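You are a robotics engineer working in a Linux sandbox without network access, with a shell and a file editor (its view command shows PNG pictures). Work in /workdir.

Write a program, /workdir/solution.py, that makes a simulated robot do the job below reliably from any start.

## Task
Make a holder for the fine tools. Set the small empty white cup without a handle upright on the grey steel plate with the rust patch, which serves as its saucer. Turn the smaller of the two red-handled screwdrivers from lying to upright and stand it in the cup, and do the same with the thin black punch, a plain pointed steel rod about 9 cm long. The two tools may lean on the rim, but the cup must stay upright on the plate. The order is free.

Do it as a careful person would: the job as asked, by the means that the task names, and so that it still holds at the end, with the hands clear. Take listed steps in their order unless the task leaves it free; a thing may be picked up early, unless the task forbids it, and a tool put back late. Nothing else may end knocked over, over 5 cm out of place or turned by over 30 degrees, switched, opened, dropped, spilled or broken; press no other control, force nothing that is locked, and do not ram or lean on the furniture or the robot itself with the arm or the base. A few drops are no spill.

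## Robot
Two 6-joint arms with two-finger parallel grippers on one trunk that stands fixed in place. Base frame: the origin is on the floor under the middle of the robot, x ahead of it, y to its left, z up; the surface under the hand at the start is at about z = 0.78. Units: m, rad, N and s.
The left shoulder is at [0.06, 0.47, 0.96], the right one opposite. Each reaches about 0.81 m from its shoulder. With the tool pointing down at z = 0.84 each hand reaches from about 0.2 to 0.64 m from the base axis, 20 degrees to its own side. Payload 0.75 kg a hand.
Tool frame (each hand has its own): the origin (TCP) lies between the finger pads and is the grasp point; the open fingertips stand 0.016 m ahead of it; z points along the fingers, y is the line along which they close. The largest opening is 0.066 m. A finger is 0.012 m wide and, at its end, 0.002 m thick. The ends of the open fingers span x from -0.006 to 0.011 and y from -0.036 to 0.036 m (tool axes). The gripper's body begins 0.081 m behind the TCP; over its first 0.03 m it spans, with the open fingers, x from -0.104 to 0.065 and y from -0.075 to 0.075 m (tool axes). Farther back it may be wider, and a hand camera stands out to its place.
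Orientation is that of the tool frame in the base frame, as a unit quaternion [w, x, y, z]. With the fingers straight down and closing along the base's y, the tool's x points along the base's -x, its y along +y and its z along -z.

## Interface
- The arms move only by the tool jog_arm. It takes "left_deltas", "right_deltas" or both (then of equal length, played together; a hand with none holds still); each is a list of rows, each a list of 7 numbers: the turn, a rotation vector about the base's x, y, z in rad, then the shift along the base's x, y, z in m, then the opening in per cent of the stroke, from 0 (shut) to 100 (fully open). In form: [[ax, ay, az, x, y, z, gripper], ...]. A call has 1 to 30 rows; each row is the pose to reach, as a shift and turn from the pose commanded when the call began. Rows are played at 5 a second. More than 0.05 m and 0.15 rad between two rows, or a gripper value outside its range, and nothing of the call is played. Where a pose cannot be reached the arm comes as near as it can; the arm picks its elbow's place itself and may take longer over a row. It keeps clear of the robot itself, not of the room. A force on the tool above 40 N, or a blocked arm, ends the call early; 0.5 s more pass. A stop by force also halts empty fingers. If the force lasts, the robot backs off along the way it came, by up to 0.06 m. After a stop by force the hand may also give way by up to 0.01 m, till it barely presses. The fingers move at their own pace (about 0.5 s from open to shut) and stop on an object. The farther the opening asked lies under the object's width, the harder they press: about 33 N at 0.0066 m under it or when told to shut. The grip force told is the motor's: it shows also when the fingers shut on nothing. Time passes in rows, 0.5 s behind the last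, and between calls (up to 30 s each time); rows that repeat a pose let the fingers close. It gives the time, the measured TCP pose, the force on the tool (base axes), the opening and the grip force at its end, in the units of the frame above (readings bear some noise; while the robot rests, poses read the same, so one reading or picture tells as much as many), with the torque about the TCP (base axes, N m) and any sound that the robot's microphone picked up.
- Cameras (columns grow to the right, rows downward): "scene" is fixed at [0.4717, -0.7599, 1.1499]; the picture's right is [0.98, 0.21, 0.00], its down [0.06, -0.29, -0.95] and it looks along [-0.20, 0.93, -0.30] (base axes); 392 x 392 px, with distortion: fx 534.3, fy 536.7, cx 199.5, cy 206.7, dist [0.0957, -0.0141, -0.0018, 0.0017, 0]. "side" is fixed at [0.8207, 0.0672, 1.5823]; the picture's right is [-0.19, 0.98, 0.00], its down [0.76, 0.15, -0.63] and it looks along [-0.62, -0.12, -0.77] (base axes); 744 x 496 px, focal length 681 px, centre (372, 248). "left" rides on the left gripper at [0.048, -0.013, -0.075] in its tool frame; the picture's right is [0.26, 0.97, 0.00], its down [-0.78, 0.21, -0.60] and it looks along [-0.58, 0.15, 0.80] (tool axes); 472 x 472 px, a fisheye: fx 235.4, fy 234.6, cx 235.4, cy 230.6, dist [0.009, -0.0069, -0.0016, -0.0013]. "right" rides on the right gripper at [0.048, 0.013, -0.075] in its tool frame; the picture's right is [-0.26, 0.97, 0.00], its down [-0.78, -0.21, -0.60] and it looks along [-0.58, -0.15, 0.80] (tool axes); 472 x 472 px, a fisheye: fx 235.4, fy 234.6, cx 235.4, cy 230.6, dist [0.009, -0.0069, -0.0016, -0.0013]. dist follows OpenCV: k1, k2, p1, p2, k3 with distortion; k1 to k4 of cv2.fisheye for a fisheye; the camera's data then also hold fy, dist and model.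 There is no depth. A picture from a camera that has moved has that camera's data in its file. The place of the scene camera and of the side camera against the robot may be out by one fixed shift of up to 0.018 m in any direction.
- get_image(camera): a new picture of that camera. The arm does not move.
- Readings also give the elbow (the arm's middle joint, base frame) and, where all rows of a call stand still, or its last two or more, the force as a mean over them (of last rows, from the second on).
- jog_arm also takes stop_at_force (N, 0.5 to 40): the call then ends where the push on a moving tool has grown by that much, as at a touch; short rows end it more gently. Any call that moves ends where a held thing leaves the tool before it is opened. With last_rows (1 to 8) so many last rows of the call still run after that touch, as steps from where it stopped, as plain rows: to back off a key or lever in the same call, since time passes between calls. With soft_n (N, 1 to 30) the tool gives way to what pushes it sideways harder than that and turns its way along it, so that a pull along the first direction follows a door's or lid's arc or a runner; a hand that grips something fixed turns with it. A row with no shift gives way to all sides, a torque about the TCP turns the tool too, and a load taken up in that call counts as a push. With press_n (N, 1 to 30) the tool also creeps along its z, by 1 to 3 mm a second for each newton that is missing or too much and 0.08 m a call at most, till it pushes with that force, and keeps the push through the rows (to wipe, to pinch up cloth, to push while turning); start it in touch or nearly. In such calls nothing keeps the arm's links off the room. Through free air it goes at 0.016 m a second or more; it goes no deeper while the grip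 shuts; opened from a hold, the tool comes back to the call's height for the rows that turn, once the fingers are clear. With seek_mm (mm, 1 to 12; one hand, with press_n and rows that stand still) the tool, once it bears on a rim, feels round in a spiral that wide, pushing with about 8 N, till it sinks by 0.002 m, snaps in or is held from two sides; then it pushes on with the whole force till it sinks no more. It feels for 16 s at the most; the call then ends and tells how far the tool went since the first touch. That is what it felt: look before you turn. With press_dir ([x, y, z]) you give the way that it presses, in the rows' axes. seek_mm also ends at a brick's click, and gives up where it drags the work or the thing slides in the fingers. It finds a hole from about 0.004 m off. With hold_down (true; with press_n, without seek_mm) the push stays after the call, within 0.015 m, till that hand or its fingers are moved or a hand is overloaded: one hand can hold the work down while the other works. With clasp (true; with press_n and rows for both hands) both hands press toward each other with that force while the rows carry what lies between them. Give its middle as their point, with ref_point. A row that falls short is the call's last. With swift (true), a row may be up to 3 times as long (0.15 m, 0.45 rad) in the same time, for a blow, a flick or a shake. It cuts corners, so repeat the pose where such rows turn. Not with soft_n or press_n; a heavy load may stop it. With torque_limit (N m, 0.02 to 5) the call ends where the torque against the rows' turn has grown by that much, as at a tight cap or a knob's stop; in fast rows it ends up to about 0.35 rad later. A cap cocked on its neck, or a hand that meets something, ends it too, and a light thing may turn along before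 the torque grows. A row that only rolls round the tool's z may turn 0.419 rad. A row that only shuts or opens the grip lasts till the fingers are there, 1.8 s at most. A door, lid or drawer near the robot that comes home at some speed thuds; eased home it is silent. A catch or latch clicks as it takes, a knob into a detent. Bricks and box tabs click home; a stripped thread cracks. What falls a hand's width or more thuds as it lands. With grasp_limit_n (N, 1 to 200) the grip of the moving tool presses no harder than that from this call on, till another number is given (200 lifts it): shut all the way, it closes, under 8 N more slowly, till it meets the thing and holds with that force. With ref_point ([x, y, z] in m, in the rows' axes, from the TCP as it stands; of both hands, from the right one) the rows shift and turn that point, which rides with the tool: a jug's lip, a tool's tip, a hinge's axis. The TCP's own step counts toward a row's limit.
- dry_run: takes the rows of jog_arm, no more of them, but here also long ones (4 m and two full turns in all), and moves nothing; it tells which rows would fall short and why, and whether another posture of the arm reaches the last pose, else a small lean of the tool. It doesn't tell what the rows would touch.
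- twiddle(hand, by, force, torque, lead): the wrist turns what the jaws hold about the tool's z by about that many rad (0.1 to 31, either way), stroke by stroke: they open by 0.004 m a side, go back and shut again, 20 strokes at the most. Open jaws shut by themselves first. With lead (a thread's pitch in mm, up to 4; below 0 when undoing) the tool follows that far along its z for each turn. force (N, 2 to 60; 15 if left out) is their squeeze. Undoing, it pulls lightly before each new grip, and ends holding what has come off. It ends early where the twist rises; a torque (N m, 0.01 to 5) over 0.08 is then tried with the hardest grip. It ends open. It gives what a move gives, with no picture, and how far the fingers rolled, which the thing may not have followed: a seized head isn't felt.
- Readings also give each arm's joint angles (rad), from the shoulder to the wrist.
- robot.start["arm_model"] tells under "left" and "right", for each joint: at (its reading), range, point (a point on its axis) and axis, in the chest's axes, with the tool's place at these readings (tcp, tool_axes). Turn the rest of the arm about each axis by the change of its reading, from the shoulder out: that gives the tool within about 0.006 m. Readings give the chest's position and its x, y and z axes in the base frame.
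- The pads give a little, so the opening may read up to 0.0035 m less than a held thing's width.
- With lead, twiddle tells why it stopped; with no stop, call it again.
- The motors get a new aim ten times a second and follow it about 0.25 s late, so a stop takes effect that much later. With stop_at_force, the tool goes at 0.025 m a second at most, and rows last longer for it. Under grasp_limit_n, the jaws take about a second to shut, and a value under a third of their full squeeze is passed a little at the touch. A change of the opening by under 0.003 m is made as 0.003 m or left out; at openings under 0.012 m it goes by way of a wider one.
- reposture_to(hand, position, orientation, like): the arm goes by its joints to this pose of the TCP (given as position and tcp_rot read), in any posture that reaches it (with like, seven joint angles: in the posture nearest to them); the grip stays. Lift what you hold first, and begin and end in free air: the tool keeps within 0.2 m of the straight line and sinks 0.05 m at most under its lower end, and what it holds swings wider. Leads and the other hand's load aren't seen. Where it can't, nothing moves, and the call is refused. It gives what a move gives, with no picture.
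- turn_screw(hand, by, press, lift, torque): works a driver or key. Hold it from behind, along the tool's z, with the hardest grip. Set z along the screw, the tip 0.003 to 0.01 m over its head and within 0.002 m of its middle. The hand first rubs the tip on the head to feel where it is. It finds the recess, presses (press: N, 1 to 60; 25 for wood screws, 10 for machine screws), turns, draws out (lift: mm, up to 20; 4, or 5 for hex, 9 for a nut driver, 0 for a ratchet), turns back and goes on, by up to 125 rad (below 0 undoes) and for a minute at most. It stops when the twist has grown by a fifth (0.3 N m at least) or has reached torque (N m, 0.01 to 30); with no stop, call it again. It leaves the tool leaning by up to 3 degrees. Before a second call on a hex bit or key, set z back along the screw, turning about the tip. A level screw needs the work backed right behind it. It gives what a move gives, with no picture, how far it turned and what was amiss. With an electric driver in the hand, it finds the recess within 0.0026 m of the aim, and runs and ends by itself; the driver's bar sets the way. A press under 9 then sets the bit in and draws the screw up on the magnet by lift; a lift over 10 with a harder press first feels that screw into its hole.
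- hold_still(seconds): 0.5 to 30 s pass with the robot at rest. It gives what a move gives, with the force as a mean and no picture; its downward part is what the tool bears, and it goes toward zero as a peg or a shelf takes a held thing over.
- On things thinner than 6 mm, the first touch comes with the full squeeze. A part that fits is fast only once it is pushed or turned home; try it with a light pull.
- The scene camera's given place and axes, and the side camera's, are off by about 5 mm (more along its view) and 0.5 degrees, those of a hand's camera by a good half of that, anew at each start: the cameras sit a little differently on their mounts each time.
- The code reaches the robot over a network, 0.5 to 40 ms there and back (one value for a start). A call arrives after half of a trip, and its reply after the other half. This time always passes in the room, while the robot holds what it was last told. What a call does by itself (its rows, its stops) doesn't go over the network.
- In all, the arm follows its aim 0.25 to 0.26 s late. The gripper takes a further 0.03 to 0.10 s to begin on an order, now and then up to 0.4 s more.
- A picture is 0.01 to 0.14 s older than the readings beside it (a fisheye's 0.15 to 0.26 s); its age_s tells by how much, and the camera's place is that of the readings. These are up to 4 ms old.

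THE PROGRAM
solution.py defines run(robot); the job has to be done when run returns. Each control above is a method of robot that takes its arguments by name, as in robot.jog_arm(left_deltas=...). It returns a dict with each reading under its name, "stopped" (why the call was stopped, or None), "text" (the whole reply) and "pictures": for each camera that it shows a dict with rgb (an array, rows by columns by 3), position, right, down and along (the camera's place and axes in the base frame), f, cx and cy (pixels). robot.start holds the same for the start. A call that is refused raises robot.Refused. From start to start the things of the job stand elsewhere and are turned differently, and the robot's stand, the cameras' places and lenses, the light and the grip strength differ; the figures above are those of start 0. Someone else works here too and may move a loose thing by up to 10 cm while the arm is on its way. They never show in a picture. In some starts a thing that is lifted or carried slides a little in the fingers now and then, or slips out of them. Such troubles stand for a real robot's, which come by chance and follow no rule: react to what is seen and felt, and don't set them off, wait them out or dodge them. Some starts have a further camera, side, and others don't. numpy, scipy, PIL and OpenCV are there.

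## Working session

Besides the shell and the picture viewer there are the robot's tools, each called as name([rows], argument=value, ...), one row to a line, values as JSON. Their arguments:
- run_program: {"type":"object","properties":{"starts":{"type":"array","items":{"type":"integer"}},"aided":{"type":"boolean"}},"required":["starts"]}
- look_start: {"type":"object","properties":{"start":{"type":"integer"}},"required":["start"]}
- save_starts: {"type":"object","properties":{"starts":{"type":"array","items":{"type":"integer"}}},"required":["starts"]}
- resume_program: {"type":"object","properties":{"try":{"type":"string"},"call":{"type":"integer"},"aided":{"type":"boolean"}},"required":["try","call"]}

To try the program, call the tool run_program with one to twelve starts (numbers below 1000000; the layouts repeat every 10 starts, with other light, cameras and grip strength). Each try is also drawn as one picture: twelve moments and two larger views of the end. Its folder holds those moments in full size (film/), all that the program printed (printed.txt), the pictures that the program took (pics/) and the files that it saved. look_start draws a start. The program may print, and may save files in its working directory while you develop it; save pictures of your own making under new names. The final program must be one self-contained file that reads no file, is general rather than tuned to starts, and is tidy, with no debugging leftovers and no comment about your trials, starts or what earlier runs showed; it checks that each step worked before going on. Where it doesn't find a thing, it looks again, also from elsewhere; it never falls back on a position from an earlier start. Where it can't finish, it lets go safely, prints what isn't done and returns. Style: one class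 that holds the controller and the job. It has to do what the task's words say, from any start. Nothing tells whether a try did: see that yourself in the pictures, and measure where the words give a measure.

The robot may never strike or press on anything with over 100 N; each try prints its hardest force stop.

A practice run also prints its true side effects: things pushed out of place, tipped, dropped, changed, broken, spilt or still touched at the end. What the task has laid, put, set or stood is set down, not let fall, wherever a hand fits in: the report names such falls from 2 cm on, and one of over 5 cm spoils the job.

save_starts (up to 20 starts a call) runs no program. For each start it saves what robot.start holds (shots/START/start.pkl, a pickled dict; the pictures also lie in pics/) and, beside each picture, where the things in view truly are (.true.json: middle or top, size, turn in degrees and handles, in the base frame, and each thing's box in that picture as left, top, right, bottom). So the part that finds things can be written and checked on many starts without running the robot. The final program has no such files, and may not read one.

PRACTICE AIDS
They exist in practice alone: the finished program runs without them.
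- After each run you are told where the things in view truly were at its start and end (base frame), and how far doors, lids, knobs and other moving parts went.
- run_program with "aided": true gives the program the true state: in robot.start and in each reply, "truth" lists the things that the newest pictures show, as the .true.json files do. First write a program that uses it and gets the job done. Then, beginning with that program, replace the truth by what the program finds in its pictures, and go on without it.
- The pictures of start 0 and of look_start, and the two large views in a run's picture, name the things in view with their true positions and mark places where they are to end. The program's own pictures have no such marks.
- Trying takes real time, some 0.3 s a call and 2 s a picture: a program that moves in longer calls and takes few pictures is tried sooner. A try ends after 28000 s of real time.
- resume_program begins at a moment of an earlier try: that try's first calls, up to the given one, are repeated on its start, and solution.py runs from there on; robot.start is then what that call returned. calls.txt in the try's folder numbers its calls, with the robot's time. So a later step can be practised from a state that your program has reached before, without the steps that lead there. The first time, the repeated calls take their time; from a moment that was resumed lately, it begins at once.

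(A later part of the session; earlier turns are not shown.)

```bash
cd /workdir && ls && wc -l src/*.py
```

```text
bench.py
build.sh
core.py
geo.py
har.py
kin.py
lint.py
mont.py
my
pics
reg.py
runs
shots
show.py
show2.py
solution.py
src
src_007
src_009
src_010
src_011
src_012
src_014
src_015
src_015pre
src_016
src_017
start0
t1.py
t10.py
t11.py
t12.py
t13.py
t14.py
t15.py
t16.py
t17.py
t18.py
t19.py
t2.py
t20.py
t21.py
t22.py
t23.py
t24.py
t25.py
t26.py
t27.py
t28.py
t29.py
t3.py
t30.py
t31.py
t32.py
t33.py
t34.py
t35.py
t36.py
t37.py
t38.py
t39.py
t4.py
t40.py
t41.py
t42.py
t43.py
t44.py
t5.py
t6.py
t7.py
t8.py
t9.py
tab.py
x1.py
x2.py
x3.py
  379 src/a_geom.py
  409 src/b_see.py
 1003 src/c_job.py
   65 src/z_dev.py
   18 src/z_force.py
    6 src/z_force2.py
    7 src/z_resume.py
 1887 total
```

```bash
cd /workdir && cat src/c_job.py | head -520
```

```text
# --------------------------------------------------------------------------------------- job

FAST, SLOW, CREEP = 0.028, 0.012, 0.005  # m per row
ROOM_CELL, ROOM_HEIGHT = 0.01, 0.16
MARGIN = 0.015 * np.array([[1, 1, -1], [1, -1, -1], [-1, 1, -1], [-1, -1, -1]])
# Outlooks over the bench: x, y to the hand's own side, z, heading to its own side, tilt.
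SURVEY = ((0.40, 0.30, 1.04, -20, 0), (0.38, 0.16, 0.99, -85, -12), (0.40, 0.08, 0.98, -35, 28),
          (0.36, 0.05, 0.98, -5, 0))
PARKED = (0.27, 0.40, 1.10, -20, 0)
# The quality that a fit needs: anywhere, and close to where the thing was seen before.
LEAST_QUALITY = {"cup": (0.68, 0.45), "plate": (0.62, 0.5), "punch": (0.75, 0.7),
                 "screwdriver": (0.7, 0.62)}
GRIP_WIDTH = {"cup": (0.044, 0.060), "punch": (0.003, 0.009), "screwdriver": (0.007, 0.014)}
CUP_GRIP_DEPTH = 0.018
SKEWS = (0, -13, 13)  # degrees; they bridge the headings that the wrist can't roll to
ROOM_TO_WALL, ROOM_TO_TOOL, ROOM_TO_FINGER = 0.011, 0.007, 0.009  # wanted in the cup
REGRASP_COST = 25
TRIES = 10  # for each of the three steps


def cheapest(options):
    return min(options, key=lambda option: option.cost)


def clear_opening(name):
    """The opening at which the fingers pass a thing on both sides."""
    return STROKE if name == "cup" else 2 * TOOLS[name].radius + 0.014


class ToolHolderJob:
    """Controls both arms and does the job.  A step that fails raises RuntimeError."""

    def __init__(self, robot):
        self.robot = robot
        self.reading = robot.start
        self.calibration = np.zeros(len(CALIBRATION_SPREAD))
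        self.views, self.ties, self.cast, self.mount = [], [], {}, {}
        for hand in HANDS:
            picture = robot.start["pictures"][hand]
            self.cast[hand] = colour_cast(make_view(picture, hand, robot.start))
            self.views.append(make_view(picture, hand, robot.start, self.cast[hand]))
            tcp, axes = forward(hand, self.joints(hand))
            self.mount[hand] = (self.views[-1].position - tcp) @ axes
        self.sag = {hand: JOINT_SAG.copy() for hand in HANDS}
        self.aim = {hand: self.joints(hand) + JOINT_SAG for hand in HANDS}
        self.adrift = set()  # hands whose commanded pose a stop has changed
        self.opening = {hand: STROKE for hand in HANDS}
        self.held = {}  # hand: the thing in it, with marks in the tool frame
        self.room = np.stack([bench_grid(ROOM_CELL, BENCH_Z + height)
                              for height in np.arange(0.02, ROOM_HEIGHT, ROOM_CELL)], 2)
        self.seen_clear = np.zeros(self.room.shape[:3], bool)
        self.seen_mat = np.zeros(self.room.shape[:2], bool)
        self.unknown = np.ones(self.seen_clear.shape)
        self.bench_front = None
        self.things = {}  # name: where it was seen last
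        self.mistaken = {name: [] for name in LEAST_QUALITY}  # solids of mere look-alikes
        self.misses = dict.fromkeys(TOOLS, 0)  # failed tries in a row to pick a tool up
        self.offered = set()  # tools that were over the cup and may be in it
        self.stood = {}  # name: a tool seen standing in the cup

    # ------------------------------------------------------------------------------ the arms

    def joints(self, hand):
        return read_joints(self.reading, hand)

    def offsets(self, hand):
        return hand_errors(self.calibration, hand)[0]

    def pose_at(self, hand, q):
        """The true pose of the TCP at the motor angles q."""
        position, axes = forward(hand, q + self.offsets(hand))
        return position - self.calibration[-1] * UP, axes

    def pose(self, hand):
        """The true pose of the TCP now."""
        q = self.joints(hand)
        position, axes = corrected(hand, q, self.offsets(hand),
                                   np.array(self.reading[hand + "_position"]), forward(hand, q)[1])
        return position - self.calibration[-1] * UP, axes

    def solve(self, hand, position, axes, slack=0.0):
        """Motor angles for a true pose, or None where the arm can't take it."""
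        q = inverse(hand, position + self.calibration[-1] * UP, axes)
        if q is None:
            return None
        q = q - self.offsets(hand)
        return q if np.all(q > JOINT_LOW - slack) and np.all(q < JOINT_HIGH + slack) else None

    def line(self, hand, q, position, axes, step):
        """Motor angles along the straight way from q to a pose, or None."""
        start, start_axes = self.pose_at(hand, q)
        rotvec = turn_between(start_axes, axes)
        count = int(max(np.linalg.norm(position - start) / step,
                        np.linalg.norm(rotvec) / (4 * step))) + 1
        path = [q]
        for share in np.arange(1, count + 1) / count:
            path.append(self.solve(hand, start + share * (position - start),
                                   turn(share * rotvec) @ start_axes, slack=0.05))
            if path[-1] is None or np.abs(path[-1] - path[-2]).max() > 0.5:
                return None
        return path[1:]

    def swing(self, hand, q, position, axes, step):
        """Like line, but the wrist's joints turn evenly, which keeps them off their limits."""
        goal = self.solve(hand, position, axes, slack=0.05)
        if goal is None:
            return None
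        offsets = self.offsets(hand)
        start, end = forward(hand, q + offsets)[0], forward(hand, goal + offsets)[0]
        count = int(max(np.linalg.norm(end - start), np.abs(goal - q).max() / 4.3) / step) + 1
        path = []
        for share in np.arange(1, count) / count:
            even = q + share * (goal - q)
            exact = inverse_position(hand, start + share * (end - start), even + offsets)
            usable = exact is not None and exact[2] - offsets[2] > JOINT_LOW[2]
            path.append(exact - offsets if usable else even)
        return path + [goal]

    def follow(self, hand, path, opening=None, free=True):
        """Plays a path of motor angles, each joint commanded ahead of it by its friction.

        If it ends in free air, what the joints then lag is made up for from there on."""
        if opening is not None:
            self.opening[hand] = opening
        start = self.joints(hand)
        aims, lead, mark, way = [self.aim[hand]], self.aim[hand] - start, start, np.zeros(6)
        for q in path:
            moving = np.abs(q - mark) > 0.002
            way = np.where(moving, np.sign(q - mark), way)
            mark = np.where(moving, q, mark)
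            aim = q + np.where(way != 0, self.sag[hand] + friction(hand, q, way), lead)
            (a, a_axes), (b, b_axes) = forward(hand, aims[-1]), forward(hand, aim)
            parts = int(max(np.linalg.norm(b - a) / 0.04,
                            np.linalg.norm(turn_between(a_axes, b_axes)) / 0.135)) + 1
            aims += list(np.linspace(aims[-1], aim, parts + 1)[1:])
        self.play(hand, aims[1:] + aims[-1:])
        if np.linalg.norm(forward(hand, path[-1])[0] - self.reading[hand + "_position"]) > 0.035:
            self.aim[hand] = self.joints(hand) + self.sag[hand]
            self.adrift.add(hand)
            raise RuntimeError(f"the {hand} arm fell short")
        lag = self.aim[hand] - self.joints(hand) - friction(hand, path[-1], way)
        sag = np.clip(lag, JOINT_SAG - 0.03, JOINT_SAG + 0.03)
        self.sag[hand] += 0.7 * free * (way != 0) * (sag - self.sag[hand])

    def play(self, hand, aims):
        """Sends commanded joint angles to the robot as rows of TCP poses."""
        percent = float(np.clip(100 * self.opening[hand] / STROKE, 0, 100))
        for first in range(0, len(aims), 30):
            origin, origin_axes = forward(hand, self.aim[hand])
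            poses = [forward(hand, aim) for aim in aims[first:first + 30]]
            rows = [np.r_[turn_between(origin_axes, axes), position - origin, percent].tolist()
                    for position, axes in poses]
            try:
                self.reading = self.robot.jog_arm(**{hand + "_deltas": rows})
            except self.robot.Refused as refusal:
                raise RuntimeError(f"a move of the {hand} arm was refused: {refusal}") from None
            self.aim[hand] = aims[first:first + 30][-1]
            if self.reading["stopped"]:
                self.aim = {each: self.joints(each) for each in HANDS}
                self.adrift = set(HANDS)
                raise RuntimeError(f"the {hand} arm {self.reading['stopped']}")

    def regain(self, hand):
        """Commands the present pose outright, so that the commanded pose is known again."""
        self.sag[hand] = JOINT_SAG.copy()
        aim = self.joints(hand) + JOINT_SAG
        position, axes = forward(hand, aim)
        try:
            self.reading = self.robot.reposture_to(
                hand=hand, position=position.tolist(), like=self.reading[hand + "_joint angles"],
                orientation=np.roll(Rotation.from_matrix(axes).as_quat(), 1).tolist())
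        except self.robot.Refused:
            return
        self.aim[hand] = aim
        self.adrift.discard(hand)

    def grip(self, hand, opening):
        """Sets the fingers and returns the opening that they come to."""
        self.opening[hand] = opening
        self.play(hand, [self.aim[hand]] * 4)
        return self.reading[hand + "_opening"]

    def move(self, hand, position, axes, step=SLOW, free=True):
        path = self.line(hand, self.joints(hand), position, axes, step)
        if path is None:
            raise RuntimeError(f"the {hand} arm has no straight way to {position.round(3)}")
        self.follow(hand, path, free=free)

    def settle(self, hand, position, axes, tolerance=0.002):
        """Corrects the pose till the TCP is within tolerance of position."""
        for _ in range(4):
            if np.linalg.norm(self.pose(hand)[0] - position) < tolerance:
                return
            self.move(hand, position, axes, CREEP)

    def descend(self, hand, position, axes, step):
        """Lowers a hand through what should be free air; it presses no further if it is held up."""
        self.move(hand, position, axes, step)
        if self.pose(hand)[0][2] > position[2] + 0.006:
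            raise RuntimeError(f"something is in the way of the {hand} hand")

    def rise(self, hand, height, step=SLOW):
        """Lifts the hand; at the end of its reach it draws back as it goes."""
        position, axes = self.pose(hand)
        back = unit(at_height(SHOULDER[hand] - position, 0))
        for retreat in (0.0, 0.2, 0.5, 1.0):
            path = self.line(hand, self.joints(hand), position + height * (UP + retreat * back),
                             axes, step)
            if path is not None:
                return self.follow(hand, path)
        raise RuntimeError(f"the {hand} arm can't rise")

    def body(self, hand, opening=0.0):
        """Points that outline a hand and what it holds, in the tool frame.  A tool may swing."""
        points = hand_points(max(self.reading[hand + "_opening"], opening))
        held = self.held.get(hand)
        if held is None:
            return points
        if held.name == "cup":
            return np.concatenate([points, solid("cup", held.marks)])
        rod = np.linspace(PINCH, held.marks[1], 4)[1:] - PINCH
        return np.concatenate([points] + [PINCH + rod @ rot_y(angle) for angle in (0, 0.5, 1.0)])

    def arm_points(self, hand, position, axes):
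        """Points that outline a hand at a pose, and its forearm."""
        q = self.solve(hand, position, axes, slack=0.5)
        forearm = tube([position - HAND_LENGTH * axes[:, 2], elbow_at(hand, q)], 0.03)
        forearm = np.linspace(*np.split(forearm[::4], 2), 7).reshape(-1, 3)
        return np.concatenate([hand_points(self.opening[hand]) @ axes.T + position, forearm])

    def travel(self, hand, position, axes, opening=None, step=FAST):
        """Brings the hand to a pose by the lowest way that keeps it and its load clear."""
        q = self.joints(hand)
        start, start_axes = self.pose_at(hand, q)
        body, routes = self.body(hand, opening or 0), []
        for height in (0.0, 0.88, 0.92, 0.96, 1.0, 1.06):
            if 0 < height <= min(start[2], position[2]):
                continue
            above = at_height(position, max(height, position[2]))
            path = [q]
            if height > start[2]:
                path = self.line(hand, q, at_height(start, height), start_axes, step)
            across = path and self.swing(hand, path[-1], above, axes, step)
            down = across and self.line(hand, across[-1], position, axes, step)
            if down:
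                path = path + across + down
                poses = [self.pose_at(hand, joints) for joints in path]
                cost = self.crowding(np.array([body @ frame.T + at for at, frame in poses])).sum()
                routes.append((cost + 0.04 * len(path), path))
        if not routes:
            raise RuntimeError(f"the {hand} arm has no way to {position.round(3)}")
        self.follow(hand, min(routes, key=lambda route: route[0])[1], opening)

    def outlook(self, hand, x, y, z, heading, tilt):
        side = SIDE[hand]
        return np.array([x, side * y, z]), hand_axes(np.radians(side * heading), np.radians(tilt))

    def is_parked(self, hand):
        return np.linalg.norm(self.pose(hand)[0] - self.outlook(hand, *PARKED)[0]) < 0.04

    def park(self, hand):
        if not self.is_parked(hand):
            self.travel(hand, *self.outlook(hand, *PARKED))

    def make_way_for(self, hand):
        self.park(OTHER[hand])

    def strain(self, hand, *poses):
        """How awkward the worst of these poses is: near a limit, or with the forearm rolled far."""
        postures = [self.solve(hand, *pose) for pose in poses]
        if any(q is None for q in postures):
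            return np.inf
        return max(8 * np.clip(0.3 - np.minimum(q - JOINT_LOW, JOINT_HIGH - q), 0, None).sum()
                   + 0.3 * abs(q[3]) + 0.1 * abs(q[5]) for q in postures)

    # ------------------------------------------------------------------------------ the room

    def look(self, hand):
        """Takes a picture, improves the calibration with it and notes the free room it shows."""
        picture = self.robot.get_image(camera=hand)["pictures"][hand]
        view = make_view(picture, hand, self.reading, self.cast[hand])
        view.position, view.axes = camera_pose(view, self.calibration)
        self.views.append(view)
        if self.bench_front is not None:
            view.texture = mat_texture(view, bench_grid(TEXTURE_CELL, BENCH_Z))
            partners = sorted(self.views[:-1],
                              key=lambda other: -(other.texture[1] * view.texture[1]).sum())[:3]
            self.calibrate([(view, other) for other in partners], 0.015)
            self.note_room(view)
            del self.views[10:-25], self.ties[50:-75]
        return view

    def calibrate(self, pairs, reach):
        grid = bench_grid(TEXTURE_CELL, BENCH_Z)
        for view in {id(view): view for pair in pairs for view in pair}.values():
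            view.texture = mat_texture(view, grid)
        for first, second in pairs:
            points = match_textures(first.texture, second.texture, grid, reach)
            if points is not None:
                self.ties.append(tie_views(first, second, points))
        if self.ties:
            self.calibration = fit_calibration(self.ties, self.calibration)
        for view in self.views:
            view.position, view.axes = camera_pose(view, self.calibration)

    def note_room(self, view):
        """A place is free if the mat is seen through it, or under it along the bench's front."""
        x = self.room[..., 0] - self.bench_front
        self.seen_mat |= sample(view, view.mat, bench_grid(ROOM_CELL, BENCH_Z)) > 0.9
        strip = grown(self.seen_mat[np.abs(x[:, 0, 0] - 0.03).argmin()][None], -1)[..., None]
        self.note_clear((sample(view, grown(view.mat > 0, -1).astype(np.float32), self.room) > 0.9)
                        | (x < 0) | ((x < 0.06) & strip))

    def note_clear(self, places):
        self.seen_clear |= places
        self.unknown = uniform_filter((~self.seen_clear).astype(np.float32), 3) ** 2

    def cells(self, points):
        """Indices of the room's nearest cells."""
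        cells = np.round((points - self.room[0, 0, 0]) / ROOM_CELL).astype(int)
        return tuple(np.moveaxis(np.clip(cells, 0, np.array(self.unknown.shape) - 1), -1, 0))

    def crowding(self, points, mind_cup=True):
        """A penalty for points of a hand that come near the stand, the cup or unknown room."""
        x, z = points[..., 0], points[..., 2]
        struck = ((x < STAND_FRONT + 0.012) & (z < STAND_TOP + 0.022)) | (z < BENCH_Z - 0.004)
        if mind_cup and "cup" in self.things:
            rim = self.things["cup"].marks[1]
            top = rim[2] + (0.03 if self.stood else 0.012)
            struck |= (gap(points, rim) < CUP_RADIUS + 0.022) & (z < top)
        unknown = self.unknown[self.cells(points)] * (z < BENCH_Z + ROOM_HEIGHT)
        return (5.0 * struck + 0.5 * unknown).sum(-1)

    def mat_room(self, but):
        """For each place of the bench, how far the mat is free around it, of all but one thing."""
        places, free = bench_grid(ROOM_CELL, BENCH_Z), self.seen_mat.copy()
        for name, thing in self.things.items():
            if name != but:
                free &= gap(places, thing.marks.mean(0)) > (0.045 if name in TOOLS else 0.06)
        return ROOM_CELL * cv2.distanceTransform(free.astype(np.uint8), cv2.DIST_L2, 5)

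    def survey(self):
        """Looks over the bench with both hands, calibrates, and finds the things."""
        for hand in HANDS:
            self.make_way_for(hand)
            for outlook in SURVEY:
                self.travel(hand, *self.outlook(hand, *outlook))
                self.look(hand)
        for reach in (0.045, 0.025, 0.008):
            self.ties = []
            self.calibrate(list(combinations(self.views, 2)), reach)
        grid = bench_grid(TEXTURE_CELL, BENCH_Z)
        cover = np.max([view.texture[1] for view in self.views], axis=0).mean(1)
        self.bench_front = grid[np.argmax(cover > 0.5 * cover.max()), 0, 0] - 0.005
        for view in self.views:
            self.note_room(view)
        for name in LEAST_QUALITY:
            self.pick_out(name, self.views[2:])

    def pick_out(self, name, views, leniency=0.0):
        """Notes the thing's best fit in these views, if there is one; sharp views count more."""
        fits = [(thing.quality - 80 * footprint(view, thing.marks[0]), thing) for view in views
                if (thing := self.spot(name, view, leniency=leniency))]
        if fits:
            self.things[name] = max(fits, key=lambda fit: fit[0])[1]

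    def spot(self, name, view, known=None, radius=0.0, leniency=0.0):
        """Looks for a thing in a view, within radius of where it was known, or anywhere."""
        hidden = [solid(held.name, self.in_base(hand, held.marks))
                  for hand, held in self.held.items()]
        other = OTHER[view.hand]
        if view is self.views[-1] and not self.is_parked(other):
            hidden += [self.in_base(other, part)
                       for part in hand_parts(self.reading[other + "_opening"])]
        if name != "cup" and "cup" in self.things:
            hidden.append(solid("cup", self.things["cup"].marks))
        hidden += self.mistaken[name]
        plate = self.things.get("plate")
        if name == "cup":
            thing = find_cup(view, known, radius, hidden, plate)
        elif name == "plate":
            thing = find_plate(view, known, radius, hidden)
        else:
            thing = find_lying_tool(view, name, known, radius, hidden, plate)
        least = LEAST_QUALITY[name][radius == NEARBY] - leniency
        return thing if thing and thing.quality > least else None

    def update(self, name, view):
        """Measures a thing anew in a view; returns how far it has moved, inf if it isn't seen."""
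        old, between_fingers = self.things[name], name in TOOLS and self.opening[view.hand] < STROKE
        near = self.spot(name, view, old, NEARBY, leniency=0.22 * between_fingers)
        new = self.spot(name, view, old, 0.15)
        if near and (new is None or new.quality < near.quality + 0.05 + 0.1 * between_fingers):
            new = near
        if new is None:
            return np.inf
        self.things[name] = new
        if name == "plate":
            self.note_clear(over_plate(new, self.room))
        return np.linalg.norm(new.marks - old.marks, axis=1).max()

    def vantage(self, hand, target, sight, tilts, distances, penalty):
        """The handiest pose in which the camera sees target along sight (tool frame)."""
        body, now, options = hand_points(STROKE), self.joints(hand), []
        for swivel, (i, tilt), (j, distance) in product(range(-90, 91, 15), enumerate(tilts),
                                                        enumerate(distances)):
            axes = hand_axes(bearing(target - SHOULDER[hand]) + np.radians(swivel),
                             np.radians(tilt))
            camera = target - distance * axes @ unit(np.array(sight))
            position = camera - axes @ self.mount[hand]
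            cost = self.strain(hand, (position, axes)) + 0.6 * (i + j) + self.is_parked(hand)
            if cost < np.inf:
                cost += 2 * self.crowding(body @ axes.T + position + MARGIN[:, None]).sum()
                cost += penalty(camera, position, axes)
                cost += 0.3 * np.abs(self.solve(hand, position, axes) - now).max()
            options.append(SimpleNamespace(cost=cost, hand=hand, position=position, axes=axes))
        return cheapest(options)

    def look_down_at(self, target, distance=0.16, used=(), tilts=(8, 18, -2, 30, 45)):
        """Takes a close picture of a place from above, from another side than the used views."""
        def sameness(camera, *_):
            apart = [unit(camera - target) - unit(view.position - target) for view in used]
            return sum(10 * ramp(np.linalg.norm(by), 0.025 * max(tilts[0], 20), 0) for by in apart)

        pose = cheapest(self.vantage(hand, target, (-0.13, 0, 1), tilts,
                                     distance + np.array([0, 0.04, 0.1]), sameness)
                        for hand in HANDS)
        if pose.cost == np.inf:
            raise RuntimeError(f"no hand gets a view of {target.round(3)}")
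        self.make_way_for(pose.hand)
        self.travel(pose.hand, pose.position, pose.axes, STROKE)
        return self.look(pose.hand)

    def search(self, name):
        """Looks over the whole bench again for a thing."""
        self.things.pop(name, None)
        views = []
        for hand in sorted(HANDS, key=self.is_parked):
            self.make_way_for(hand)
            for outlook in SURVEY:
                self.travel(hand, *self.outlook(hand, *outlook), STROKE)
                views.append(self.look(hand))
            self.pick_out(name, views[-len(SURVEY):])
            if name in self.things:
                return
        self.pick_out(name, views, leniency=0.15)
        if name not in self.things:
            self.mistaken[name] = []
            raise RuntimeError(f"the {name} was not found")

    def locate(self, name):
        """Finds a thing wherever it is now, and returns a close view of it."""
        for _ in range(4):
            if name not in self.things:
                self.search(name)
            used = []
            for distance in (0.16, 0.24, 0.18):
                marks = self.things[name].marks
                used.append(self.look_down_at(at_height(marks.mean(0), marks[:, 2].max()),
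                                              distance, used))
                change = self.update(name, used[-1])
                if change < 0.025:
                    return used[-1]
                if change < np.inf:
                    used = []
            if used:
                missed = self.things.pop(name)
                if name in TOOLS and missed.quality > 0:
                    self.mistaken[name].append(solid(name, missed.marks))
        raise RuntimeError(f"no clear view of the {name}")

    # ------------------------------------------------------------------------------ grasping

    def in_base(self, hand, points):
        position, axes = self.pose(hand)
        return position + points @ axes.T

    def approach(self, name, plan, heights, opening):
        """Lowers an open hand over a thing while pictures confirm its place; returns the grasp."""
        for _ in range(5):
            grasp = plan()
            if grasp.cost == np.inf:
                raise RuntimeError(f"no hand can take the {name} as it is placed")
            hand = grasp.hand
            self.make_way_for(hand)
            self.travel(hand, grasp.position + heights[0] * UP, grasp.axes, STROKE)
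            change = self.update(name, self.look(hand))
            checked = plan(grasp.choice) if change < 0.012 else None
            if checked and checked.cost < grasp.cost + 3:
                self.opening[hand] = opening
                self.play(hand, [self.aim[hand]] * 2)
                self.descend(hand, checked.position + heights[1] * UP, checked.axes, 0.008)
                change = self.update(name, self.look(hand))
                checked = plan(grasp.choice) if change < 0.006 else None
                if checked and checked.cost < np.inf:
                    self.settle(hand, checked.position + heights[1] * UP, checked.axes)
                    return checked
                self.rise(hand, 0.04)
            if change == np.inf:
                self.locate(name)
        raise RuntimeError(f"the {name} did not stay in view")

    def holds(self, hand, name):
        low, high = GRIP_WIDTH[name]
        return low < self.reading[hand + "_opening"] < high

    def take(self, hand, name):
        """Notes a thing as held, as it was last seen."""
        position, axes = self.pose(hand)
        self.held[hand] = thing_at((self.things[name].marks - position) @ axes, name=name)

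    def update_held(self, hand, view):
        """Measures the held thing anew; returns how far it has slid, inf if it isn't made out."""
        held, (position, axes) = self.held[hand], self.pose(hand)
        if not self.holds(hand, held.name):
            raise RuntimeError(f"the {held.name} slipped out of the fingers")
        marks = self.in_base(hand, held.marks)
        if held.name == "cup":
```

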